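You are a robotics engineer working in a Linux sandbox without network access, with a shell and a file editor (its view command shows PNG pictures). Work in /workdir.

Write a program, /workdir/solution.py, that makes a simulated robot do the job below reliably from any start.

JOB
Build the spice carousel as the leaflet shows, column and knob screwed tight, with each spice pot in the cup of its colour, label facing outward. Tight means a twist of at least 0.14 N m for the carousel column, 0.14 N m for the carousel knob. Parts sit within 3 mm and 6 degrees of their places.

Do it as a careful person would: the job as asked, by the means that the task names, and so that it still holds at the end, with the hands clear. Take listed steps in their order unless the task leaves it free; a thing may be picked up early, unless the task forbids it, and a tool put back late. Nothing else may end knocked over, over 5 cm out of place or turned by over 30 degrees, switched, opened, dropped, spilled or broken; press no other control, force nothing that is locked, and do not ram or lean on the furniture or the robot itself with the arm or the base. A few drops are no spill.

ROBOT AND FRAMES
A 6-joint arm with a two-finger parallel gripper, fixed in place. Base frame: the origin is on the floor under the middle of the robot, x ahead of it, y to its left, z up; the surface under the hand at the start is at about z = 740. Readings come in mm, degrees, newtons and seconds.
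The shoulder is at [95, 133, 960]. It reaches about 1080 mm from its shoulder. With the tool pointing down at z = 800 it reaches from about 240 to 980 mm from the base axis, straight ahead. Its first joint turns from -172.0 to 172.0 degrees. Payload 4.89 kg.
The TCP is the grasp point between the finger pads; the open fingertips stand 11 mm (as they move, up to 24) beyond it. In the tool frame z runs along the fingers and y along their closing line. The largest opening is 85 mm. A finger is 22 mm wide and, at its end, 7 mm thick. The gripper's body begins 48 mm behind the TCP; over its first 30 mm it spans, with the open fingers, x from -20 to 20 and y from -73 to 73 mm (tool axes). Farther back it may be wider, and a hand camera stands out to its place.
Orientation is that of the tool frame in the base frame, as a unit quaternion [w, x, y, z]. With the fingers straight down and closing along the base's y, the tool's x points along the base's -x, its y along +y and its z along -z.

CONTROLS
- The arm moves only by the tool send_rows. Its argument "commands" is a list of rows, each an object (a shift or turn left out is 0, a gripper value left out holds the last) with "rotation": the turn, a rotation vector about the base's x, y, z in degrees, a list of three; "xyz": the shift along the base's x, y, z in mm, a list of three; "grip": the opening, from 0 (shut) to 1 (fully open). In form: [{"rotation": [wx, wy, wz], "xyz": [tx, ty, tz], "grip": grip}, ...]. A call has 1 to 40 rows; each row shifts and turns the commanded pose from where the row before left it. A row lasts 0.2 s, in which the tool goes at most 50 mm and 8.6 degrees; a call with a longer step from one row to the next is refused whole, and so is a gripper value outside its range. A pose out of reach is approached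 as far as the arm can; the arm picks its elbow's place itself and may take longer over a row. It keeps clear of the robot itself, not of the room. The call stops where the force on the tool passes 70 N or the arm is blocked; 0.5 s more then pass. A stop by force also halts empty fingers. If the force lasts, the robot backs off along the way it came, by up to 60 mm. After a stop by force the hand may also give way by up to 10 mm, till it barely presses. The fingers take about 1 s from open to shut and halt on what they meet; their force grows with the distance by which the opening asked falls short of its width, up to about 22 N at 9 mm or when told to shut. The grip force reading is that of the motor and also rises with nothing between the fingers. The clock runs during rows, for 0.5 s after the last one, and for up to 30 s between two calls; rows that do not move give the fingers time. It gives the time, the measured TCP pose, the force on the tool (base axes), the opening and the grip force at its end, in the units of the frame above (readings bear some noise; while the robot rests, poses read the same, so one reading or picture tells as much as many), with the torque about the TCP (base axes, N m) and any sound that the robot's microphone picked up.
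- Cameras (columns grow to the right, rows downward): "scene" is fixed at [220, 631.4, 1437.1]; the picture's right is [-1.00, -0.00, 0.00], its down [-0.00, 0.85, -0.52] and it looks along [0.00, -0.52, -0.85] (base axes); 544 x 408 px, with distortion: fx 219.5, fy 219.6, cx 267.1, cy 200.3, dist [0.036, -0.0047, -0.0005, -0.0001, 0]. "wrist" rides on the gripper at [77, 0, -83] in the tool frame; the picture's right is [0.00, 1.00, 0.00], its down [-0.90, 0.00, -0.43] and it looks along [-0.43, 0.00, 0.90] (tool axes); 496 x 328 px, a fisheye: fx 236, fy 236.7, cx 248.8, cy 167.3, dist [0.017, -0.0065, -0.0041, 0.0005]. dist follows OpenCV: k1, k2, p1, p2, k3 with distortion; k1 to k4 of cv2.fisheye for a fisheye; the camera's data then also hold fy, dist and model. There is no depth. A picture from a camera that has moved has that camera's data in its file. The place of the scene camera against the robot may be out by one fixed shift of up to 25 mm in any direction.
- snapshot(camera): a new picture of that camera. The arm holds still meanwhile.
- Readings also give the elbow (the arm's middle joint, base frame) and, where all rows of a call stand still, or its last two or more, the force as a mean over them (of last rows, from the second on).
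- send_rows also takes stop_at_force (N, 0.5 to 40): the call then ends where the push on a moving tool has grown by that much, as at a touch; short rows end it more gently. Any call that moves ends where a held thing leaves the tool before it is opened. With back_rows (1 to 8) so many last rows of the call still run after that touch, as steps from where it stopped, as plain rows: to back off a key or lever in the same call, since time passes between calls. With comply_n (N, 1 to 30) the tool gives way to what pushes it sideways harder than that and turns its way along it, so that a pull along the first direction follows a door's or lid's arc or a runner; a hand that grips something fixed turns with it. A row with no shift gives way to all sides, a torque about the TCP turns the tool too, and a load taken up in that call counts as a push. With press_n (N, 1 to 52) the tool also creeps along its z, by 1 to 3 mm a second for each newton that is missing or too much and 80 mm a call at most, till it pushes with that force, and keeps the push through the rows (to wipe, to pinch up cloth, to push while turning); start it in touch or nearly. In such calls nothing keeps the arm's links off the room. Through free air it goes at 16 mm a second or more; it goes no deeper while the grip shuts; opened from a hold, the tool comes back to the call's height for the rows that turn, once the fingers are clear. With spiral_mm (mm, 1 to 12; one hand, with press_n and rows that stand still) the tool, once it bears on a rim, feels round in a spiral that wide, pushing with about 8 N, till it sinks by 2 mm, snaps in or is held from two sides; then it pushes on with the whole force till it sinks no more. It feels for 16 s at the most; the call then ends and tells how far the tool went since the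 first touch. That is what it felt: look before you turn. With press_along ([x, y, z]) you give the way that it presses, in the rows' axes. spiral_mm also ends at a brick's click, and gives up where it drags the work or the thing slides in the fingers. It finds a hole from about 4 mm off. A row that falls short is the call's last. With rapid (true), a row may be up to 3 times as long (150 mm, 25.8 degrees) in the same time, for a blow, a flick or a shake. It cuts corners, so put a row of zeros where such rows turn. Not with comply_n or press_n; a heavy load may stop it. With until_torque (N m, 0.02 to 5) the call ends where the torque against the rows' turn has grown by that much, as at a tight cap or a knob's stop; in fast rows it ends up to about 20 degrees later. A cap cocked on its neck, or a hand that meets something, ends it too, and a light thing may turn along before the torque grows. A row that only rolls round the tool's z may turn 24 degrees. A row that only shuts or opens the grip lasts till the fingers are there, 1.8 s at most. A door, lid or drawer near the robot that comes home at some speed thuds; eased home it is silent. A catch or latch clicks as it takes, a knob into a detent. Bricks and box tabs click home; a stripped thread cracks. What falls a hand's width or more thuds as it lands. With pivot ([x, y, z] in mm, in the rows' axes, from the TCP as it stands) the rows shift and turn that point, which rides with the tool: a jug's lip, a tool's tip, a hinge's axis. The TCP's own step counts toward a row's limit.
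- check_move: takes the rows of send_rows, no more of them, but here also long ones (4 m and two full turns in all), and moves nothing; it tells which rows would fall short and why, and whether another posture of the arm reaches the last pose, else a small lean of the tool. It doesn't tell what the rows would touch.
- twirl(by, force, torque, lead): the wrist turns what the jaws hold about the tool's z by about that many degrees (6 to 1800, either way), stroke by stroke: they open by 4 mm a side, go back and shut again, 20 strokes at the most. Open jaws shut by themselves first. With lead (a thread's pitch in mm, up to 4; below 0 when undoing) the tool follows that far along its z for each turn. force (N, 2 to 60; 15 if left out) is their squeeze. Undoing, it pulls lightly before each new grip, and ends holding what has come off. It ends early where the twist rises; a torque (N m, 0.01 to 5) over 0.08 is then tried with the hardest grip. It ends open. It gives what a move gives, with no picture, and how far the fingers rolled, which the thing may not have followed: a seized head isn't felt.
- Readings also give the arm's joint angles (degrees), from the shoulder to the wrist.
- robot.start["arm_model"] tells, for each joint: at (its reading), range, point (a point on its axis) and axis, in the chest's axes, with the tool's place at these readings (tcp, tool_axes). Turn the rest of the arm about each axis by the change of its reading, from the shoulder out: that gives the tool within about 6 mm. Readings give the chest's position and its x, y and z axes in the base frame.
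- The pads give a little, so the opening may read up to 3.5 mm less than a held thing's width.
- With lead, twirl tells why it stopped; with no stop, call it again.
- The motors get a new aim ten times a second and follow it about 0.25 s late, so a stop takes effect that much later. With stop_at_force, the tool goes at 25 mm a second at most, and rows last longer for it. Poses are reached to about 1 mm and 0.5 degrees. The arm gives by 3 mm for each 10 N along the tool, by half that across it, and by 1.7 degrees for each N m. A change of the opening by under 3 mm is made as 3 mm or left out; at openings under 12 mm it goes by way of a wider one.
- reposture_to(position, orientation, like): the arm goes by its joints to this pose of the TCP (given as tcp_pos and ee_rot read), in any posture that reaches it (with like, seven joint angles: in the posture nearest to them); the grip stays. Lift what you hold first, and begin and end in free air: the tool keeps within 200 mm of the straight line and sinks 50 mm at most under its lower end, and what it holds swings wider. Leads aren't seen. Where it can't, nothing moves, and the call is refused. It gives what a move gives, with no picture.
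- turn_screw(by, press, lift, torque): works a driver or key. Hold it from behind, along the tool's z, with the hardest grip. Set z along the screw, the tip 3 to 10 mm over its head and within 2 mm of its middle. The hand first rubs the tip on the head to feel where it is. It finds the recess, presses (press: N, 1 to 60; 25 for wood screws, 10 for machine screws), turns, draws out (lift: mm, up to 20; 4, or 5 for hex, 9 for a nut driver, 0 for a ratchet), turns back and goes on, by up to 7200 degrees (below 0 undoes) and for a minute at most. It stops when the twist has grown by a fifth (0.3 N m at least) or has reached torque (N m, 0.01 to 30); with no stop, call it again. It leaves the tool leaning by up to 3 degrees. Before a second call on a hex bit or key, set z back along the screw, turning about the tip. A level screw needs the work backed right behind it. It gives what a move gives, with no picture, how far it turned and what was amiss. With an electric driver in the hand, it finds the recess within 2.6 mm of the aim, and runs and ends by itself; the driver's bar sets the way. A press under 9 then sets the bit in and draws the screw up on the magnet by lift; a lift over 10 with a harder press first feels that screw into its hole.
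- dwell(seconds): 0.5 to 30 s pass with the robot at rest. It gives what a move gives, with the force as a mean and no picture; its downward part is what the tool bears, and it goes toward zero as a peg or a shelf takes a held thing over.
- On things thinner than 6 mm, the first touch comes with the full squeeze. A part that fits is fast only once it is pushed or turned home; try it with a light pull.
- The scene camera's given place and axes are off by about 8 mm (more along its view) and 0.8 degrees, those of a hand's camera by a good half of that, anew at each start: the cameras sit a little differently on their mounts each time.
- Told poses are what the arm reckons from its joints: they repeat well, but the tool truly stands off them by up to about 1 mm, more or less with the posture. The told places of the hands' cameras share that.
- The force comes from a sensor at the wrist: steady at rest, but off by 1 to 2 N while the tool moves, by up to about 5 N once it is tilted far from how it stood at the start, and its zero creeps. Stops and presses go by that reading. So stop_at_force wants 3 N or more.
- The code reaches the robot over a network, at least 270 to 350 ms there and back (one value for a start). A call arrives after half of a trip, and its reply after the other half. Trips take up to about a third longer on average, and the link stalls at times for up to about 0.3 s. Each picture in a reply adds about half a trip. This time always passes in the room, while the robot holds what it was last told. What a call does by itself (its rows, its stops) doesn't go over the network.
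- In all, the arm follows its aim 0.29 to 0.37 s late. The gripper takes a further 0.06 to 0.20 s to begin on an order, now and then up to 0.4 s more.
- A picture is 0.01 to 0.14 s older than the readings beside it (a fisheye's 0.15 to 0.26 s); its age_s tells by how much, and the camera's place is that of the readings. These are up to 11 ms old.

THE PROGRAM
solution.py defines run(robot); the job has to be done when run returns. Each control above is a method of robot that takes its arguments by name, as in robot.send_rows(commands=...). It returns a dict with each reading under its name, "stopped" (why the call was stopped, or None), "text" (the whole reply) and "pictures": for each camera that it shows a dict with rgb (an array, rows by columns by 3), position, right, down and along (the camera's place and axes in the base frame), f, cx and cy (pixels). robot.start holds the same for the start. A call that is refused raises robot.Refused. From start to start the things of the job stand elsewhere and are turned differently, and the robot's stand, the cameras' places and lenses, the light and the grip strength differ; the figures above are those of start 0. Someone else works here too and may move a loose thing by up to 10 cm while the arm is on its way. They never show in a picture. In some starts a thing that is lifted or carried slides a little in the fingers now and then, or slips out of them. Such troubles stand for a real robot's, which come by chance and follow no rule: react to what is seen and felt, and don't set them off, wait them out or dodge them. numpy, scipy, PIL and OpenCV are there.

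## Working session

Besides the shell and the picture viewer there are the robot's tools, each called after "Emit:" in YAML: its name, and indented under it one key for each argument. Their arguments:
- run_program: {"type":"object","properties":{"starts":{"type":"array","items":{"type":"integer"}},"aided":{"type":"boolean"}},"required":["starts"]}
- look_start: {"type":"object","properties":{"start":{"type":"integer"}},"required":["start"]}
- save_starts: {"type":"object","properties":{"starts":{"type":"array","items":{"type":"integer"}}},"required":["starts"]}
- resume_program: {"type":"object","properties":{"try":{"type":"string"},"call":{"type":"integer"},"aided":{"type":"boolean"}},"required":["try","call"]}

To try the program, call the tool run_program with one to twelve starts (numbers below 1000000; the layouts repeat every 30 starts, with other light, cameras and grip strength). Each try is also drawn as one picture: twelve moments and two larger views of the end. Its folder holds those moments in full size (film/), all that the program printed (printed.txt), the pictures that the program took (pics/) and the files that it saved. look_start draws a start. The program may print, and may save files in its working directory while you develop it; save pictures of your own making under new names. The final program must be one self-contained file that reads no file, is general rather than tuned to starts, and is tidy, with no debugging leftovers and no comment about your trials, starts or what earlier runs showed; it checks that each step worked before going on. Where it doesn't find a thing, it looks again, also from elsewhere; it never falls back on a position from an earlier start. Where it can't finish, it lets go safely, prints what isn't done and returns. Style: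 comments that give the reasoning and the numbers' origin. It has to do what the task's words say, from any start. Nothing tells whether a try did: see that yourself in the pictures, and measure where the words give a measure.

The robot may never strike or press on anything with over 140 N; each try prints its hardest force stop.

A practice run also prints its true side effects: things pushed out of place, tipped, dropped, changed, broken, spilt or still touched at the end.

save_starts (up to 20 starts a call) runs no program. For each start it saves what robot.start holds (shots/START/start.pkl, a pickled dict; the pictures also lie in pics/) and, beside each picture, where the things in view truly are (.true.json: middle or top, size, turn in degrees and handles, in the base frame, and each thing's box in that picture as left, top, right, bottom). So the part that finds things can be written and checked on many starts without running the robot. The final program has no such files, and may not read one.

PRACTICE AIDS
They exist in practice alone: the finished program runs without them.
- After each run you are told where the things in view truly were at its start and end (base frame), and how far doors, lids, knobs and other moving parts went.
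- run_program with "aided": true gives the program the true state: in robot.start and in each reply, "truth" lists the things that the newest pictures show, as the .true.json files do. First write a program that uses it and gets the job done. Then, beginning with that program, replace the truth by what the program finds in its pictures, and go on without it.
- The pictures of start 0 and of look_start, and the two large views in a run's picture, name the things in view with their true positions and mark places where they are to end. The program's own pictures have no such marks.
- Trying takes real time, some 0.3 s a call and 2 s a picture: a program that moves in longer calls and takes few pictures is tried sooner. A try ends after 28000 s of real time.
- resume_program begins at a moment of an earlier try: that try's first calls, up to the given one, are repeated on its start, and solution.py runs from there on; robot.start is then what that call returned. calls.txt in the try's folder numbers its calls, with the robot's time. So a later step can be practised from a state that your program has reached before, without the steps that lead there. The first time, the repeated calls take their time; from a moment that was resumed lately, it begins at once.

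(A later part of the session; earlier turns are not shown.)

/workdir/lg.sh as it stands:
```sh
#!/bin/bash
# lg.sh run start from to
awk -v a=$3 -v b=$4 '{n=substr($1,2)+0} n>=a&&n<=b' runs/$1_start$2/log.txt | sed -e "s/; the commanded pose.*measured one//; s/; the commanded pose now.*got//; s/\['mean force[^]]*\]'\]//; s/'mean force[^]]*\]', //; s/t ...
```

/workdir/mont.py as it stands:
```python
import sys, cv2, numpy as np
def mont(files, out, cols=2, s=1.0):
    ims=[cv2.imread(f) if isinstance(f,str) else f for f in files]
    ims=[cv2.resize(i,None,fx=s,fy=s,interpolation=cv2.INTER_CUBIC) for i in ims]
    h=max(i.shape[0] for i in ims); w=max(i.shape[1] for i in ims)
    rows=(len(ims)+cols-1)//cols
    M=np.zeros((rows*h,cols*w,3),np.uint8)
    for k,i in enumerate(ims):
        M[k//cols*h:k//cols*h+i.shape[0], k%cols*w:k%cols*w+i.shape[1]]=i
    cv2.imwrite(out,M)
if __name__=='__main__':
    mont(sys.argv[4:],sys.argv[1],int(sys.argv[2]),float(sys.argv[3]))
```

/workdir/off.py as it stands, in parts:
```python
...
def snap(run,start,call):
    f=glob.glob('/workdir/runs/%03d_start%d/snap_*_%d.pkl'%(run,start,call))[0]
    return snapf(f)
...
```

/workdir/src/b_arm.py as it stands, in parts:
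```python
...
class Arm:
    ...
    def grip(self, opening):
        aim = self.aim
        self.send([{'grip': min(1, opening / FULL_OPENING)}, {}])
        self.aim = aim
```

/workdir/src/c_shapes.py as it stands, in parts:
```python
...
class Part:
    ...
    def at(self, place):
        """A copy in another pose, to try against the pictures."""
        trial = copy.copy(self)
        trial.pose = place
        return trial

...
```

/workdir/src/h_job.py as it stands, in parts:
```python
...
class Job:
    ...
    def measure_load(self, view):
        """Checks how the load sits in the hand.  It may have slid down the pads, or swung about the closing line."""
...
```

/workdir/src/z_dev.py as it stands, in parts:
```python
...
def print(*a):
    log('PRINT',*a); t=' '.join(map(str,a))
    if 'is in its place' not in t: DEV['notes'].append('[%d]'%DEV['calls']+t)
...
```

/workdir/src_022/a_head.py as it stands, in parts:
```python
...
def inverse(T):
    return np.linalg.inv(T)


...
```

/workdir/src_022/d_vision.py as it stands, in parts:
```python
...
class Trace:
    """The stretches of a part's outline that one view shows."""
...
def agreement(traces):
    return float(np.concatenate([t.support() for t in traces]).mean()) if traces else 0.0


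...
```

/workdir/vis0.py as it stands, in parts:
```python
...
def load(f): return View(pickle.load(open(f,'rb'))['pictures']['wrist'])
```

Emit:
run_program:
  starts: [67,68,69,70,71,72,73,74,75,76]
  aided: true

```text
start 67: the program ran to its end; ended at 1029 s after 273 calls; force stops 0; side effects: none; picture: runs/023_start67/film.png
truly, at the start (base frame, mm): carousel base middle [421.0, 371.0, 773.0], turned -45.0 degrees; thrust bearing middle [137.0, 665.0, 744.0], turned -83.0 degrees; black carousel wheel middle [210.0, 420.0, 755.0], turned -64.0 degrees; chilli pot middle [207.0, 732.0, 777.0], turned -42.0 degrees; curry pot middle [714.0, -1.0, 777.0], turned -63.0 degrees; pepper pot middle [-30.0, 601.0, 777.0], turned -162.0 degrees; salt pot middle [760.0, 126.0, 777.0], turned -39.0 degrees; thrust bearing middle [612.0, -17.0, 744.0], turned -50.0 degrees; white carousel wheel middle [458.0, 161.0, 755.0], turned -25.0 degrees; five spice pot middle [666.0, 259.0, 777.0], turned 52.0 degrees; garlic pot middle [283.0, 595.0, 777.0], turned 68.0 degrees; cumin pot middle [65.0, 543.0, 777.0], turned -61.0 degrees; ginger pot middle [664.0, 75.0, 777.0], turned -33.0 degrees; carousel column middle [562.0, 301.0, 801.0], turned -44.0 degrees; carousel knob middle [383.0, 511.0, 758.0], turned -130.0 degrees; leaflet middle [602.0, 547.0, 873.0], turned -51.0 degrees
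truly, at the end (base frame, mm): black carousel wheel middle [421.0, 372.0, 778.0], turned -95.0 degrees; chilli pot middle [355.0, 377.0, 804.0], turned -96.0 degrees; salt pot middle [426.0, 438.0, 804.0], turned 175.0 degrees; white carousel wheel middle [421.0, 371.0, 889.0], turned -96.0 degrees; five spice pot middle [354.0, 379.0, 915.0], turned -95.0 degrees; garlic pot middle [414.0, 305.0, 915.0], turned -3.0 degrees; cumin pot middle [486.0, 364.0, 915.0], turned 84.0 degrees; ginger pot middle [428.0, 438.0, 915.0], turned 173.0 degrees; carousel knob middle [421.0, 371.0, 923.0], turned -134.0 degrees; leaflet middle [602.0, 547.0, 873.0], turned -51.0 degrees
[179]At the knob: the jaws read 0 mm, which is not the knob. [271]The carousel is built. GOOD seen 9 worst label 3

start 68: the program ran to its end; ended at 1013 s after 290 calls; force stops 0; side effects: none; picture: runs/023_start68/film.png
truly, at the start (base frame, mm): carousel base middle [491.0, 442.0, 773.0], turned -45.0 degrees; thrust bearing middle [500.0, 707.0, 744.0], turned 138.0 degrees; black carousel wheel middle [277.0, 542.0, 755.0], turned -43.0 degrees; chilli pot middle [98.0, 693.0, 777.0], turned 29.0 degrees; curry pot middle [690.0, 122.0, 777.0], turned -14.0 degrees; pepper pot middle [141.0, 621.0, 777.0], turned -62.0 degrees; salt pot middle [729.0, 269.0, 777.0], turned -49.0 degrees; thrust bearing middle [778.0, 160.0, 744.0], turned -118.0 degrees; white carousel wheel middle [543.0, 224.0, 755.0], turned -29.0 degrees; five spice pot middle [609.0, 51.0, 777.0], turned 22.0 degrees; garlic pot middle [429.0, 763.0, 777.0], turned 179.0 degrees; cumin pot middle [158.0, 746.0, 777.0], turned -30.0 degrees; ginger pot middle [847.0, 272.0, 777.0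], turned -47.0 degrees; carousel column middle [632.0, 412.0, 801.0], turned -45.0 degrees; carousel knob middle [448.0, 565.0, 758.0], turned -67.0 degrees
truly, at the end (base frame, mm): black carousel wheel middle [492.0, 442.0, 778.0], turned -86.0 degrees; chilli pot middle [426.0, 437.0, 804.0], turned -84.0 degrees; salt pot middle [487.0, 508.0, 804.0], turned -174.0 degrees; white carousel wheel middle [492.0, 442.0, 889.0], turned -87.0 degrees; five spice pot middle [426.0, 440.0, 915.0], turned -88.0 degrees; garlic pot middle [495.0, 375.0, 915.0], turned 2.0 degrees; cumin pot middle [558.0, 444.0, 915.0], turned 93.0 degrees; ginger pot middle [489.0, 508.0, 915.0], turned -177.0 degrees; carousel knob middle [492.0, 442.0, 923.0], turned -60.0 degrees; leaflet middle [741.0, 572.0, 873.0], turned -38.0 degrees
[261]The label of the purple pot is 6 degrees off. [288]The carousel is built. GOOD seen 9 worst label 2

start 69: the program ran to its end; ended at 1233 s after 362 calls; force stops 0; side effects: none; picture: runs/023_start69/film.png
truly, at the start (base frame, mm): carousel base middle [481.0, 307.0, 773.0], turned -43.0 degrees; thrust bearing middle [70.0, 619.0, 744.0], turned -73.0 degrees; black carousel wheel middle [224.0, 346.0, 755.0], turned -133.0 degrees; chilli pot middle [147.0, 555.0, 777.0], turned -79.0 degrees; curry pot middle [758.0, 135.0, 777.0], turned -115.0 degrees; pepper pot middle [392.0, 563.0, 777.0], turned -67.0 degrees; salt pot middle [725.0, -17.0, 777.0], turned -131.0 degrees; thrust bearing middle [365.0, 246.0, 744.0], turned 82.0 degrees; white carousel wheel middle [538.0, 50.0, 755.0], turned -37.0 degrees; five spice pot middle [869.0, -58.0, 777.0], turned 102.0 degrees; garlic pot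 middle [264.0, 545.0, 777.0], turned -122.0 degrees; cumin pot middle [116.0, 457.0, 777.0], turned -51.0 degrees; ginger pot middle [682.0, -113.0, 777.0], turned -115.0 degrees; carousel column middle [613.0, 266.0, 801.0], turned -34.0 degrees; carousel knob middle [395.0, 475.0, 758.0], turned -64.0 degrees
truly, at the end (base frame, mm): carousel base middle [481.0, 307.0, 773.0], turned -43.0 degrees; black carousel wheel middle [482.0, 307.0, 778.0], turned 173.0 degrees; chilli pot middle [489.0, 373.0, 804.0], turned 170.0 degrees; curry pot middle [416.0, 315.0, 804.0], turned -95.0 degrees; pepper pot middle [473.0, 242.0, 804.0], turned -6.0 degrees; salt pot middle [548.0, 299.0, 804.0], turned 84.0 degrees; white carousel wheel middle [481.0, 307.0, 889.0], turned 173.0 degrees; five spice pot middle [908.0, -15.0, 762.0], turned 137.0 degrees; garlic pot middle [264.0, 545.0, 777.0], turned -122.0 degrees; cumin pot middle [116.0, 457.0, 777.0], turned -51.0 degrees; ginger pot middle [682.0, -113.0, 777.0], turned -115.0 degrees; carousel column middle [481.0, 307.0, 856.0], turned -38.0 degrees; carousel knob middle [481.0, 307.0, 923.0], turned -67.0 degrees
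ached. [277]At the orange pot: the orange pot cannot be reached. [292]At the orange pot: the orange pot cannot be reached. [307]At the orange pot: the orange pot cannot be reached. [323]At the orange pot: the orange pot cannot be reached. [342]At the orange pot: the orange pot cannot be reached. [360]Not done, because the orange pot does not come right. Still to be mounted: orange pot, teal pot, purple pot, pink pot. BAD orange e570.7 label-36 z-9 tilt90; purple e275.4 label-25 z0 tilt0; teal e417.0 label-

start 70: the program ran to its end; ended at 1009 s after 260 calls; force stops 0; side effects: none; picture: runs/023_start70/film.png
truly, at the start (base frame, mm): carousel base middle [416.0, 476.0, 773.0], turned -45.0 degrees; thrust bearing middle [273.0, 634.0, 744.0], turned 102.0 degrees; black carousel wheel middle [148.0, 514.0, 755.0], turned -61.0 degrees; chilli pot middle [171.0, 762.0, 777.0], turned 106.0 degrees; curry pot middle [676.0, 299.0, 777.0], turned -38.0 degrees; pepper pot middle [-34.0, 647.0, 777.0], turned 6.0 degrees; salt pot middle [808.0, 226.0, 777.0], turned 161.0 degrees; thrust bearing middle [651.0, 380.0, 744.0], turned 134.0 degrees; white carousel wheel middle [460.0, 228.0, 755.0], turned -28.0 degrees; five spice pot middle [550.0, 87.0, 777.0], turned 146.0 degrees; garlic pot middle [48.0, 772.0, 777.0], turned 67.0 degrees; cumin pot middle [90.0, 690.0, 777.0], turned -43.0 degrees; ginger pot middle [714.0, 90.0, 777.0], turned -133.0 degrees; carousel column middle [586.0, 421.0, 801.0], turned -47.0 degrees; carousel knob middle [315.0, 748.0, 758.0], turned -36.0 degrees; leaflet middle [621.0, 626.0, 873.0], turned -40.0 degrees
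truly, at the end (base frame, mm): black carousel wheel middle [417.0, 476.0, 778.0], turned -85.0 degrees; chilli pot middle [350.0, 471.0, 804.0], turned -83.0 degrees; curry pot middle [421.0, 410.0, 804.0], turned 5.0 degrees; pepper pot middle [482.0, 481.0, 804.0], turned 95.0 degrees; white carousel wheel middle [417.0, 476.0, 889.0], turned -85.0 degrees; five spice pot middle [351.0, 471.0, 915.0], turned -85.0 degrees; garlic pot middle [422.0, 411.0, 915.0], turned 4.0 degrees; cumin pot middle [483.0, 482.0, 915.0], turned 95.0 degrees; ginger pot middle [411.0, 543.0, 915.0], turned -175.0 degrees; carousel knob middle [416.0, 476.0, 923.0], turned -29.0 degrees; leaflet middle [621.0, 626.0, 873.0], turned -40.0 degrees
[258]The carousel is built. GOOD seen 10 worst label 2

start 71: the program ran to its end; ended at 1029 s after 294 calls; force stops 0; side effects: none; picture: runs/023_start71/film.png
truly, at the start (base frame, mm): carousel base middle [385.0, 336.0, 773.0], turned -45.0 degrees; thrust bearing middle [317.0, 484.0, 744.0], turned 41.0 degrees; black carousel wheel middle [175.0, 373.0, 755.0], turned -65.0 degrees; chilli pot middle [309.0, 707.0, 777.0], turned -164.0 degrees; curry pot middle [615.0, 32.0, 777.0], turned 59.0 degrees; pepper pot middle [262.0, 631.0, 777.0], turned 15.0 degrees; salt pot middle [498.0, -39.0, 777.0], turned -108.0 degrees; thrust bearing middle [645.0, 98.0, 744.0], turned 22.0 degrees; white carousel wheel middle [423.0, 126.0, 755.0], turned -25.0 degrees; five spice pot middle [659.0, -71.0, 777.0], turned 135.0 degrees; garlic pot middle [-42.0, 490.0, 777.0], turned 129.0 degrees; cumin pot middle [93.0, 650.0, 777.0], turned 90.0 degrees; ginger pot middle [687.0, 281.0, 777.0],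 turned -92.0 degrees; carousel column middle [548.0, 325.0, 801.0], turned -66.0 degrees; carousel knob middle [307.0, 237.0, 758.0], turned -52.0 degrees; leaflet middle [583.0, 549.0, 873.0], turned -43.0 degrees
truly, at the end (base frame, mm): black carousel wheel middle [386.0, 336.0, 778.0], turned -88.0 degrees; salt pot middle [382.0, 403.0, 804.0], turned -179.0 degrees; white carousel wheel middle [386.0, 336.0, 889.0], turned -93.0 degrees; five spice pot middle [320.0, 340.0, 915.0], turned -93.0 degrees; garlic pot middle [381.0, 270.0, 915.0], turned -4.0 degrees; cumin pot middle [452.0, 332.0, 915.0], turned 86.0 degrees; ginger pot middle [389.0, 402.0, 915.0], turned 178.0 degrees; carousel knob middle [385.0, 336.0, 923.0], turned -168.0 degrees; leaflet middle [583.0, 549.0, 873.0], turned -43.0 degrees
[44]At the first bearing: the arm stopped on its way (stopped in row 5: the held thing left the tool; the commanded pose is now the measured one). [219]regrip knob 3/1 [292]The carousel is built. GOOD seen 8 worst label 1

start 72: the program ran to its end; ended at 934 s after 265 calls; force stops 0; side effects: none; picture: runs/023_start72/film.png
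truly, at the start (base frame, mm): carousel base middle [491.0, 301.0, 773.0], turned -45.0 degrees; thrust bearing middle [554.0, 422.0, 744.0], turned -132.0 degrees; black carousel wheel middle [259.0, 363.0, 755.0], turned -59.0 degrees; chilli pot middle [465.0, 554.0, 777.0], turned -161.0 degrees; curry pot middle [594.0, -85.0, 777.0], turned -154.0 degrees; pepper pot middle [89.0, 414.0, 777.0], turned 131.0 degrees; salt pot middle [665.0, -48.0, 777.0], turned -107.0 degrees; thrust bearing middle [722.0, 215.0, 744.0], turned -74.0 degrees; white carousel wheel middle [529.0, 91.0, 755.0], turned -25.0 degrees; five spice pot middle [796.0, -65.0, 777.0], turned -11.0 degrees; garlic pot middle [140.0, 655.0, 777.0], turned 121.0 degrees; cumin pot middle [97.0, 502.0, 777.0], turned -41.0 degrees; ginger pot middle [770.0, 123.0, 777.0], turned 137.0 degrees; carousel column middle [661.0, 326.0, 801.0], turned -48.0 degrees; carousel knob middle [404.0, 489.0, 758.0], turned -23.0 degrees
truly, at the end (base frame, mm): black carousel wheel middle [491.0, 301.0, 778.0], turned -92.0 degrees; chilli pot middle [426.0, 302.0, 804.0], turned -93.0 degrees; salt pot middle [493.0, 367.0, 804.0], turned 178.0 degrees; white carousel wheel middle [491.0, 301.0, 889.0], turned -91.0 degrees; five spice pot middle [425.0, 302.0, 915.0], turned -91.0 degrees; garlic pot middle [490.0, 234.0, 915.0], turned -2.0 degrees; cumin pot middle [558.0, 299.0, 915.0], turned 88.0 degrees; ginger pot middle [493.0, 367.0, 915.0], turned -180.0 degrees; carousel knob middle [491.0, 301.0, 923.0], turned -25.0 degrees; leaflet middle [761.0, 420.0, 873.0], turned -48.0 degrees
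[106]regrip green pot 3/1 [111]The label of the green pot is 4 degrees off. [254]regrip pink pot 4/0 [263]The carousel is built. GOOD seen 9 worst label 1

start 73: the program ran to its end; ended at 1754 s after 486 calls; force stops 0; side effects: none; picture: runs/023_start73/film.png
truly, at the start (base frame, mm): carousel base middle [491.0, 442.0, 773.0], turned -45.0 degrees; thrust bearing middle [284.0, 774.0, 744.0], turned -40.0 degrees; black carousel wheel middle [276.0, 474.0, 755.0], turned -63.0 degrees; chilli pot middle [206.0, 797.0, 777.0], turned 41.0 degrees; curry pot middle [741.0, 43.0, 777.0], turned 56.0 degrees; pepper pot middle [89.0, 715.0, 777.0], turned -139.0 degrees; salt pot middle [860.0, 92.0, 777.0], turned 47.0 degrees; thrust bearing middle [716.0, 369.0, 744.0], turned 6.0 degrees; white carousel wheel middle [529.0, 232.0, 755.0], turned -25.0 degrees; five spice pot middle [680.0, 120.0, 777.0], turned 23.0 degrees; garlic pot middle [375.0, 740.0, 777.0], turned 31.0 degrees; cumin pot middle [352.0, 636.0, 777.0], turned -39.0 degrees; ginger pot middle [608.0, 62.0, 777.0], turned -142.0 degrees; carousel column middle [646.0, 398.0, 801.0], turned -52.0 degrees; carousel knob middle [203.0, 660.0, 758.0], turned -141.0 degrees
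truly, at the end (base frame, mm): black carousel wheel middle [492.0, 442.0, 778.0], turned -97.0 degrees; chilli pot middle [426.0, 450.0, 804.0], turned -99.0 degrees; curry pot middle [482.0, 376.0, 804.0], turned -5.0 degrees; salt pot middle [500.0, 508.0, 804.0], turned 172.0 degrees; white carousel wheel middle [491.0, 442.0, 889.0], turned -98.0 degrees; five spice pot middle [425.0, 451.0, 913.0], turned -99.0 degrees; garlic pot middle [375.0, 740.0, 777.0], turned 31.0 degrees; cumin pot middle [304.0, 604.0, 762.0], turned -88.0 degrees; carousel knob middle [491.0, 442.0, 923.0], turned 169.0 degrees
pot: there is no room to look. [417]At the teal pot: there is no room to look. [429]At the teal pot: there is no room to look. [442]At the teal pot: there is no room to look. [455]At the teal pot: there is no room to look. [468]At the teal pot: there is no room to look. [482]At the teal pot: there is no room to look. [484]Not done, because there is no room to look. Still to be mounted: teal pot, purple pot, pink pot. BAD purple e378.7 label39 z0 tilt0; teal e304.9 label-170 z-7 tilt90 seen 11 worst label 1

start 74: the program ran to its end; ended at 992 s after 259 calls; force stops 0; side effects: none; picture: runs/023_start74/film.png
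truly, at the start (base frame, mm): carousel base middle [527.0, 336.0, 773.0], turned -45.0 degrees; thrust bearing middle [255.0, 586.0, 744.0], turned 37.0 degrees; black carousel wheel middle [315.0, 391.0, 755.0], turned -60.0 degrees; chilli pot middle [448.0, 518.0, 777.0], turned -5.0 degrees; curry pot middle [865.0, 212.0, 777.0], turned 176.0 degrees; pepper pot middle [193.0, 541.0, 777.0], turned 96.0 degrees; salt pot middle [826.0, 14.0, 777.0], turned 154.0 degrees; thrust bearing middle [789.0, 240.0, 744.0], turned -160.0 degrees; white carousel wheel middle [564.0, 126.0, 755.0], turned -25.0 degrees; five spice pot middle [633.0, -65.0, 777.0], turned -146.0 degrees; garlic pot middle [138.0, 449.0, 777.0], turned 46.0 degrees; cumin pot middle [217.0, 660.0, 777.0], turned -69.0 degrees; ginger pot middle [681.0, -9.0, 777.0], turned -18.0 degrees; carousel column middle [706.0, 262.0, 801.0], turned -55.0 degrees; carousel knob middle [356.0, 606.0, 758.0], turned -147.0 degrees; leaflet middle [705.0, 575.0, 873.0], turned -39.0 degrees
truly, at the end (base frame, mm): black carousel wheel middle [527.0, 336.0, 778.0], turned -83.0 degrees; chilli pot middle [461.0, 328.0, 804.0], turned -83.0 degrees; salt pot middle [520.0, 403.0, 804.0], turned -172.0 degrees; white carousel wheel middle [527.0, 336.0, 889.0], turned -85.0 degrees; five spice pot middle [462.0, 330.0, 915.0], turned -86.0 degrees; garlic pot middle [533.0, 270.0, 915.0], turned 4.0 degrees; cumin pot middle [592.0, 342.0, 915.0], turned 94.0 degrees; ginger pot middle [521.0, 403.0, 915.0], turned -177.0 degrees; carousel knob middle [527.0, 336.0, 923.0], turned 174.0 degrees; leaflet middle [705.0, 575.0, 873.0], turned -39.0 degrees
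[257]The carousel is built. GOOD seen 9 worst label 2

start 75: the program did not end by itself; ended at 559 s after 176 calls; force stops 0; side effects: spinner white is still touched; picture: runs/023_start75/film.png
truly, at the start (base frame, mm): carousel base middle [385.0, 477.0, 773.0], turned -45.0 degrees; thrust bearing middle [341.0, 669.0, 744.0], turned 16.0 degrees; black carousel wheel middle [156.0, 544.0, 755.0], turned -60.0 degrees; chilli pot middle [-6.0, 682.0, 777.0], turned 76.0 degrees; curry pot middle [629.0, 114.0, 777.0], turned 137.0 degrees; pepper pot middle [79.0, 752.0, 777.0], turned 36.0 degrees; salt pot middle [720.0, 140.0, 777.0], turned 36.0 degrees; thrust bearing middle [676.0, 202.0, 744.0], turned -85.0 degrees; white carousel wheel middle [431.0, 258.0, 755.0], turned -32.0 degrees; five spice pot middle [556.0, 75.0, 777.0], turned -44.0 degrees; garlic pot middle [266.0, 699.0, 777.0], turned -171.0 degrees; cumin pot middle [261.0, 858.0, 777.0], turned -93.0 degrees; ginger pot middle [654.0, 289.0, 777.0], turned -89.0 degrees; carousel column middle [563.0, 420.0, 801.0], turned -66.0 degrees; carousel knob middle [194.0, 751.0, 758.0], turned -100.0 degrees
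truly, at the end (base frame, mm): black carousel wheel middle [386.0, 478.0, 778.0], turned -95.0 degrees; chilli pot middle [320.0, 483.0, 804.0], turned -96.0 degrees; curry pot middle [380.0, 412.0, 804.0], turned -4.0 degrees; pepper pot middle [452.0, 472.0, 804.0], turned 84.0 degrees; salt pot middle [392.0, 544.0, 804.0], turned 175.0 degrees; thrust bearing middle [385.0, 478.0, 870.0], turned -1.0 degrees; white carousel wheel middle [430.0, 258.0, 845.0], turned -32.0 degrees; five spice pot middle [556.0, 75.0, 777.0], turned -44.0 degrees; garlic pot middle [266.0, 699.0, 777.0], turned -171.0 degrees; cumin pot middle [261.0, 858.0, 777.0], turned -93.0 degrees; ginger pot middle [654.0, 289.0, 777.0], turned -89.0 degrees; carousel column middle [385.0, 477.0, 856.0], turned -26.0 degrees; carousel knob middle [194.0, 751.0, 758.0], turned -100.0 degrees

start 76: the program ran to its end; ended at 1013 s after 276 calls; force stops 0; side effects: none; picture: runs/023_start76/film.png
truly, at the start (base frame, mm): carousel base middle [456.0, 336.0, 773.0], turned -45.0 degrees; thrust bearing middle [311.0, 559.0, 744.0], turned -61.0 degrees; black carousel wheel middle [248.0, 383.0, 755.0], turned -60.0 degrees; chilli pot middle [76.0, 491.0, 777.0], turned 130.0 degrees; curry pot middle [668.0, 11.0, 777.0], turned 74.0 degrees; pepper pot middle [422.0, 524.0, 777.0], turned -178.0 degrees; salt pot middle [785.0, -46.0, 777.0], turned 8.0 degrees; thrust bearing middle [584.0, 273.0, 744.0], turned -46.0 degrees; white carousel wheel middle [498.0, 112.0, 755.0], turned -24.0 degrees; five spice pot middle [604.0, -108.0, 777.0], turned -112.0 degrees; garlic pot middle [182.0, 576.0, 777.0], turned 35.0 degrees; cumin pot middle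 [231.0, 677.0, 777.0], turned -136.0 degrees; ginger pot middle [774.0, 116.0, 777.0], turned -70.0 degrees; carousel column middle [642.0, 237.0, 801.0], turned -19.0 degrees; carousel knob middle [403.0, 612.0, 758.0], turned -100.0 degrees
truly, at the end (base frame, mm): black carousel wheel middle [456.0, 336.0, 778.0], turned -94.0 degrees; chilli pot middle [390.0, 341.0, 804.0], turned -91.0 degrees; salt pot middle [461.0, 401.0, 804.0], turned 175.0 degrees; white carousel wheel middle [456.0, 336.0, 889.0], turned -94.0 degrees; five spice pot middle [390.0, 340.0, 915.0], turned -95.0 degrees; garlic pot middle [451.0, 270.0, 915.0], turned -4.0 degrees; cumin pot middle [523.0, 332.0, 915.0], turned 85.0 degrees; ginger pot middle [461.0, 402.0, 915.0], turned 176.0 degrees; carousel knob middle [456.0, 336.0, 923.0], turned -104.0 degrees; leaflet middle [700.0, 423.0, 873.0], turned -49.0 degrees
[99]At the green pot: the green pot is not where it was. [274]The carousel is built. GOOD seen 9 worst label 3
```

```bash
cd /workdir; ls runs/023_start75 | grep -v snap; tail -5 runs/023_start75/printed.txt; tail -4 runs/023_start75/calls.txt | cut -c1-300; ./lg.sh 023 75 165 200 200
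```

```text
calls.txt
film
film.png
log.txt
pics
printed.txt
solution.py
173 554.3 s send_rows
174 556.3 s send_rows
175 558.8 s send_rows
176 559.1 s snapshot
[165 534] rows 10 {'stop_at_force': 4} [384.9, 476.9, 948.8] F [0.1, -0.5, -1] Tz 0 w 35.2 
[166 542] rows 35 {'stop_at_force': 4} [385.3, 476.9, 890.3] F [-0.4, -0.3, -0.4] Tz 0 w 35.2 @ 31: TOUCH 
[166 542] lower_onto second bearing -> True true [385, 478, 870] yaw -1 tilt 0 | est-true [-0.3, -0.8, 101.1] dyaw 175.2 tilt 0.2 
[167 543] rows 2 [385.3, 476.9, 890.3] F [0, 0, -0.7] Tz 0 w 50 
[168 546] rows 6 [385.1, 476.7, 980.8] F [0.2, -0.8, -1.2] Tz -0.02 w 50 
[169 546] track_carousel -> True true [386, 478, 778] yaw -95 tilt 0 | est-true [-0.8, -1.2, -0.1] dyaw -0.1 tilt 0.4
[169 546] placing_error second bearing -> 0.38 true [385, 478, 870] yaw -1 tilt 0 | est-true [0.3, -1.2, -1] dyaw 175.3 tilt 0 
[169 546] mount second bearing -> true [385, 478, 870] yaw -1 tilt 0 | est-true [0.3, -1.2, -1] dyaw 175.3 tilt 0 
[169 546] turn_label white wheel -> False true [431, 258, 755] yaw -32 tilt 0 | est-true [-0.1, 0.2, -0.1] dyaw 0.3 tilt 0 
[169 546] plan_grasp white wheel tilt 0 -> hand tilt 0 / 0
[170 549] rows 8 [430.1, 257.9, 862.4] F [0, -0.3, -0.5] Tz 0 w 46 
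[171 549] measure white wheel -> True true [431, 258, 755] yaw -32 tilt 0 | est-true [-0.5, 0.2, -0.1] dyaw 0.3 tilt 0 
[172 552] rows 4 [430.1, 258.1, 799.6] F [0.3, -0.4, -0.6] Tz 0.01 w 46 
[173 554] rows 8 {'stop_at_force': 5} [430.4, 258.3, 772.1] F [-0.1, -0.5, -0.6] Tz 0.02 w 46 
[174 556] rows 2 [430.4, 258.3, 772.2] F [-0.3, -0.6, -0.4] Tz 0.02 w 30.8 
[175 559] rows 7 [429.9, 258.1, 861.8] F [0.2, -1, -2.7] Tz -0.01 w 30.8 
```

```bash
cd /workdir && ./lg.sh 023 69 195 280 200 | grep -v "track_car\| rows\|settle" | uniq | head -50; echo ======; ./lg.sh 023 73 200 420 200 | grep -v "track_car\| rows\|settle" | awk '/SLIP|PRINT At/{f=1} f' | uniq | head -70
```

```text
[195 752] MOVED carousel knob [481, 307, 927] -58 -> [481, 307, 924] 121 tilt 0
[195 752] twirl 0 {'by': 1800, 'force': 20, 'torque': 0.28, 'lead': 1.25} [481.8, 307.9, 936.2] F [-0.7, 0, -0.7] Tz 0 w 44.4 ['fingers rolled: 900', 'strokes: 6']
[196 787] MOVED carousel knob [481, 307, 924] 121 -> [481, 307, 923] -67 tilt 0
[196 787] twirl 0 {'by': 1800, 'force': 20, 'torque': 0.28, 'lead': 1.25} [480.8, 307.3, 936.2] F [0, 0.3, -1.1] Tz 0 w 44 the twist at the wrist rose to the torque asked for ['fingers rolled: 187', '
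[196 787] screw_tight knob -> True true [481, 307, 923] yaw -67 tilt 0 | est-true [-0.3, 0.5, -0.1] dyaw 153.3 tilt 0 
[199 791] placing_error knob -> 1.02 true [481, 307, 923] yaw -67 tilt 0 | est-true [-0.5, 0.1, -0.1] dyaw 153.3 tilt 0 
[199 791] mount knob -> true [481, 307, 923] yaw -67 tilt 0 | est-true [-0.5, 0.1, -0.1] dyaw 153.3 tilt 0 
[199 791] turn_label orange pot -> False true [869, -58, 777] yaw 102 tilt 0 | est-true [0.3, 0, -0.3] dyaw -1.6 tilt 0 
[199 791] plan_grasp orange pot tilt 0 -> hand tilt 0 / 0
[201 799] measure orange pot -> True true [869, -58, 777] yaw 102 tilt 0 | est-true [-0.7, 0.1, -0.3] dyaw -0.1 tilt 0 
[205 809] SLIP orange pot true [910, -12, 762] yaw 137 tilt 90 | est-true [-41.8, -45.7, 14.7] dyaw -35.1 tilt 0
[205 809] PRINT At the orange pot: the arm stopped on its way (@ 7: the held thing left the tool).
[220 848] spot orange pot -> True true [908, -15, 762] yaw 137 tilt 90 | est-true [-0.8, -0.1, -0.1] dyaw 0.5 tilt 90 
[220 848] recover orange pot -> true [908, -15, 762] yaw 137 tilt 90 | est-true [-0.8, -0.1, -0.1] dyaw 0.5 tilt 90 
[220 848] turn_label orange pot -> False true [908, -15, 762] yaw 137 tilt 90 | est-true [-0.8, -0.1, -0.1] dyaw 0.5 tilt 90 
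[220 848] plan_grasp orange pot tilt 90 -> None
[220 848] PRINT At the orange pot: the orange pot cannot be reached.
[234 888] spot orange pot -> True true [908, -15, 762] yaw 137 tilt 90 | est-true [-0.7, -0.3, -0.1] dyaw 0.7 tilt 90 
[234 888] recover -> 
[234 888] turn_label orange pot -> False true [908, -15, 762] yaw 137 tilt 90 | est-true [-0.7, -0.3, -0.1] dyaw 0.7 tilt 90 
[234 888] plan_grasp orange pot tilt 90 -> None
[234 888] PRINT At the orange pot: the orange pot cannot be reached.
[249 930] spot orange pot -> True true [908, -15, 762] yaw 137 tilt 90 | est-true [-0.7, -0.2, -0.1] dyaw 0.6 tilt 90 
[249 930] recover -> 
[249 930] turn_label orange pot -> False true [908, -15, 762] yaw 137 tilt 90 | est-true [-0.7, -0.2, -0.1] dyaw 0.6 tilt 90 
[249 930] plan_grasp orange pot tilt 90 -> None
[249 930] PRINT At the orange pot: the orange pot cannot be reached.
[263 969] spot orange pot -> True true [908, -15, 762] yaw 137 tilt 90 | est-true [-0.6, -0.2, -0.1] dyaw 0.6 tilt 90 
[263 969] recover -> 
[263 969] turn_label orange pot -> False true [908, -15, 762] yaw 137 tilt 90 | est-true [-0.6, -0.2, -0.1] dyaw 0.6 tilt 90 
[263 969] plan_grasp orange pot tilt 90 -> None
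[263 969] PRINT At the orange pot: the orange pot cannot be reached.
[277 1009] spot orange pot -> True true [908, -15, 762] yaw 137 tilt 90 | est-true [-0.6, -0.3, -0.1] dyaw 0.5 tilt 90 
[277 1009] recover -> 
[277 1009] turn_label orange pot -> False true [908, -15, 762] yaw 137 tilt 90 | est-true [-0.6, -0.3, -0.1] dyaw 0.5 tilt 90 
[277 1009] plan_grasp orange pot tilt 90 -> None
[277 1009] PRINT At the orange pot: the orange pot cannot be reached.
======
[235 885] SLIP teal pot true [303, 604, 762] yaw -88 tilt 90 | est-true [48.8, 33.3, 105.4] dyaw 49 tilt 0.3
[235 885] PRINT At the teal pot: the arm stopped on its way (@ 9: the held thing left the tool).
[247 928] PRINT At the teal pot: there is no room to look.
[261 974] PRINT At the teal pot: there is no room to look.
[275 1021] PRINT At the teal pot: there is no room to look.
[287 1066] PRINT At the teal pot: there is no room to look.
[299 1109] PRINT At the teal pot: there is no room to look.
[311 1152] PRINT At the teal pot: there is no room to look.
[325 1199] PRINT At the teal pot: there is no room to look.
[338 1246] PRINT At the teal pot: there is no room to look.
[351 1294] PRINT At the teal pot: there is no room to look.
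[365 1340] PRINT At the teal pot: there is no room to look.
[379 1388] PRINT At the teal pot: there is no room to look.
[392 1433] PRINT At the teal pot: there is no room to look.
[404 1476] PRINT At the teal pot: there is no room to look.
[417 1521] PRINT At the teal pot: there is no room to look.
```

```bash
cd /workdir && tail -3 runs/023_start75/log.txt | cut -c1-200; ls -la runs/023_start75 | tail -5; cat runs/023_start75/printed.txt; ls -la --time-style=full-iso runs/023_start7[456]/log.txt runs/023_start75/snap_*_176.pkl runs/023_start7[456]/snap_001* runs/023_start75/film.png; cat > t.py <<'EOF'
from off import *
import resource
class J(Job):
    def __init__(s,v):
        s.load=v.load; s.grip=v.grip; s.arm=type('A',(),{'width':v.r['width']})
v=snap(23,75,176); j=J(v); g=v.grip.copy(); t0=time.time()
print(agreement([Trace(v.load.at(v.tool@inverse(g)),v)]))
j.measure_load(v); print(time.time()-t0, resource.getrusage(0).ru_maxrss/1e3,(inverse(g)@j.grip).round(2))
EOF
timeout 200 python3 t.py; free -m; df -h /workdir | tail -1
```

```text
[174 556]    send_rows 2  [430.4, 258.3, 772.2] F [-0.3, -0.6, -0.4] Tz 0.02 w 30.8  ['mean force: [-0.24, -0.53, -0.11]']
[175 559]    send_rows 7  [429.9, 258.1, 861.8] F [0.2, -1.0, -2.7] Tz -0.01 w 30.8  
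[176 559]   snap 54
-rw-r--r--  1 agent agent  499027 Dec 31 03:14 snap_051_164.pkl
-rw-r--r--  1 agent agent  499028 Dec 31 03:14 snap_052_169.pkl
-rw-r--r--  1 agent agent  498907 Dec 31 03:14 snap_053_171.pkl
-rw-r--r--  1 agent agent  498977 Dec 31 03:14 snap_054_176.pkl
-rw-r--r--  1 agent agent   99287 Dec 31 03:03 solution.py
-rw-r--r-- 1 agent agent   43470 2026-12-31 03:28:04.569949334 +0000 runs/023_start74/log.txt
-rw-r--r-- 1 agent agent  491273 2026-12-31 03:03:34.105879037 +0000 runs/023_start74/snap_001_3.pkl
-rw-r--r-- 1 agent agent 1412620 1970-01-01 00:00:00.000000000 +0000 runs/023_start75/film.png
-rw-r--r-- 1 agent agent   27043 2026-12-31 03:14:41.142231419 +0000 runs/023_start75/log.txt
-rw-r--r-- 1 agent agent  491273 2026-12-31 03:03:54.180290872 +0000 runs/023_start75/snap_001_3.pkl
-rw-r--r-- 1 agent agent  498977 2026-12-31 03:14:41.142231419 +0000 runs/023_start75/snap_054_176.pkl
-rw-r--r-- 1 agent agent   50575 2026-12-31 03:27:14.381683012 +0000 runs/023_start76/log.txt
-rw-r--r-- 1 agent agent  491394 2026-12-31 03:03:44.839776474 +0000 runs/023_start76/snap_001_3.pkl
0.719186459232206
12.304352760314941 1464.136 [[ 1. -0.  0.  0.]
 [ 0.  1.  0. -0.]
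 [-0. -0.  1.  0.]
 [ 0.  0.  0.  1.]]
               total        used        free      shared  buff/cache   available
Mem:            3984         477        3389          13         345        3506
Swap:              0           0           0
/dev/vda        252G  4.0G   78G   5% /
```

```bash
cd /workdir && ./lg.sh 023 73 235 248 220 | cut -c1-220 | head -70
```

```text
[235 885] SLIP teal pot true [303, 604, 762] yaw -88 tilt 90 | est-true [48.8, 33.3, 105.4] dyaw 49 tilt 0.3
[235 885] rows 27 [404.6, 583.9, 987.2] F [0.5, 0.1, -0.1] Tz -0.01 w 0 @ 9: the held thing left the tool ['heard: thud']
[235 885] PRINT At the teal pot: the arm stopped on its way (@ 9: the held thing left the tool).
[236 887] rows 2 [404.6, 583.9, 987.3] F [0.2, 0.5, -0.1] Tz -0.01 w 56.9 
[237 890] rows 7 [404.5, 583.8, 1067] F [0.4, 0.3, -0.3] Tz -0.02 w 56.9 
[238 892] rows 5 [491.8, 442, 1063.6] F [0.4, -0.1, -0.1] Tz -0.02 w 85.2 
[239 892] track_carousel -> True true [491, 442, 889] yaw -98 tilt 2 | est-true [0.6, 0.1, -0.4] dyaw -0.4 tilt 2.7
[240 895] rows 7 [354.1, 633.3, 1029.8] F [0.2, -0.3, 0.1] Tz -0.02 w 85.2 
[242 898] rows 9 [454.1, 534.7, 1029.8] F [0.2, 0.5, 0.1] Tz -0.02 w 85.2 
[243 898] settle teal pot at [404.66, 584.1, 740.03] agree -0.14 true [304, 604, 762] yaw -88 tilt 90 | est-true [66.6, 1.5, 0] dyaw 174.5 tilt 90
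[243 898] settle teal pot at [314.11, 597.14, 740.03] agree 0.57 true [304, 604, 762] yaw -88 tilt 90 | est-true [0.9, -0.1, 0] dyaw -0.9 tilt 90
[243 898] settle teal pot at [565.57, 628.8, 740.03] agree -0.02 true [304, 604, 762] yaw -88 tilt 90 | est-true [296.8, 39.4, 19.1] dyaw 177.6 tilt 167.8
[243 898] settle teal pot at [308.66, 611.1, 740.03] agree 0.57 true [304, 604, 762] yaw -88 tilt 90 | est-true [0.9, -0.2, 0] dyaw -0.7 tilt 90
[243 898] settle teal pot at [272.66, 608.1, 740.03] agree 0.57 true [304, 604, 762] yaw -88 tilt 90 | est-true [0.9, -0.1, 0] dyaw -0.9 tilt 90
[243 898] settle teal pot at [344.66, 410.1, 740.03] agree -0.15 true [304, 604, 762] yaw -88 tilt 90 | est-true [58.7, -204.8, 0] dyaw -174.1 tilt 90
[243 898] settle teal pot at [257.66, 515.1, 740.03] agree -0.21 true [304, 604, 762] yaw -88 tilt 90 | est-true [-39.3, -62.1, 0] dyaw 50.7 tilt 90
[243 898] settle teal pot at [332.66, 446.1, 740.03] agree -0.19 true [304, 604, 762] yaw -88 tilt 90 | est-true [56.4, -181.8, 0] dyaw -172.8 tilt 90
[243 898] settle teal pot at [200.66, 530.1, 740.03] agree -0.24 true [304, 604, 762] yaw -88 tilt 90 | est-true [-111.6, -96.2, 14.8] dyaw 178 tilt 0
[243 898] settle teal pot at [547.33, 442.09, 877.63] agree 0.49 true [304, 604, 762] yaw -88 tilt 90 | est-true [264.7, -171.8, 137.6] dyaw -12.2 tilt 90
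[243 898] settle teal pot at [531.22, 480.99, 877.63] agree 0.03 true [304, 604, 762] yaw -88 tilt 90 | est-true [207.4, -106.2, 137.6] dyaw -36.1 tilt 90
[243 898] settle teal pot at [492.33, 497.09, 877.63] agree 0.07 true [304, 604, 762] yaw -88 tilt 90 | est-true [206.7, -100.7, 137.6] dyaw -23.8 tilt 90
[243 898] settle teal pot at [453.44, 480.99, 877.63] agree 0.47 true [304, 604, 762] yaw -88 tilt 90 | est-true [121.3, -152.3, 147.6] dyaw 178 tilt 176.4
[243 898] settle teal pot at [437.33, 442.09, 877.63] agree 0.47 true [304, 604, 762] yaw -88 tilt 90 | est-true [121.3, -152.3, 147.5] dyaw 178 tilt 176.3
[243 898] settle teal pot at [453.44, 403.2, 877.63] agree 0.24 true [304, 604, 762] yaw -88 tilt 90 | est-true [152.2, -186.6, 152.4] dyaw 178 tilt 180
[243 898] settle teal pot at [492.33, 387.09, 877.63] agree 0.17 true [304, 604, 762] yaw -88 tilt 90 | est-true [162.7, -204.2, 133.1] dyaw -50.5 tilt 101.1
[243 898] settle teal pot at [531.22, 403.2, 877.63] agree 0.21 true [304, 604, 762] yaw -88 tilt 90 | est-true [219.7, -176.3, 137.6] dyaw -156 tilt 90
[243 898] settle teal pot at [547.33, 442.09, 893.63] agree 0.55 true [304, 604, 762] yaw -88 tilt 90 | est-true [257.8, -161.7, 153.6] dyaw -2.1 tilt 90
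[243 898] settle teal pot at [531.22, 480.99, 893.63] agree 0.02 true [304, 604, 762] yaw -88 tilt 90 | est-true [200.6, -101.2, 153.6] dyaw -26.2 tilt 90
[243 898] settle teal pot at [492.33, 497.09, 893.63] agree 0.04 true [304, 604, 762] yaw -88 tilt 90 | est-true [205.7, -103.3, 153.6] dyaw -25.5 tilt 90
[243 898] settle teal pot at [453.44, 480.99, 893.63] agree 0.21 true [304, 604, 762] yaw -88 tilt 90 | est-true [115.9, -147.6, 165] dyaw 178 tilt 3.2
[243 898] settle teal pot at [437.33, 442.09, 893.63] agree 0.29 true [304, 604, 762] yaw -88 tilt 90 | est-true [146.7, -183.6, 153.6] dyaw -53.7 tilt 90
[243 898] settle teal pot at [453.44, 403.2, 893.63] agree 0.3 true [304, 604, 762] yaw -88 tilt 90 | est-true [146.3, -183.8, 153.6] dyaw -52.9 tilt 90
[243 898] settle teal pot at [492.33, 387.09, 893.63] agree 0.09 true [304, 604, 762] yaw -88 tilt 90 | est-true [173.7, -191.4, 153.6] dyaw -119.9 tilt 90
[243 898] settle teal pot at [531.22, 403.2, 893.63] agree 0.37 true [304, 604, 762] yaw -88 tilt 90 | est-true [252, -174.1, 153.6] dyaw -31 tilt 90
[244 924] rows 11 [272.8, 635.1, 907.3] F [0.7, 0.4, -0.9] Tz -0.02 w 85.2 
[246 928] rows 14 [273.3, 571.2, 907.2] F [0.7, 0, 0.3] Tz -0.02 w 85.2 
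[247 928] PRINT At the teal pot: there is no room to look.
[248 930] rows 2 [273.3, 571.2, 907.1] F [0.7, -0.1, 0.2] Tz -0.01 w 85.2 
```

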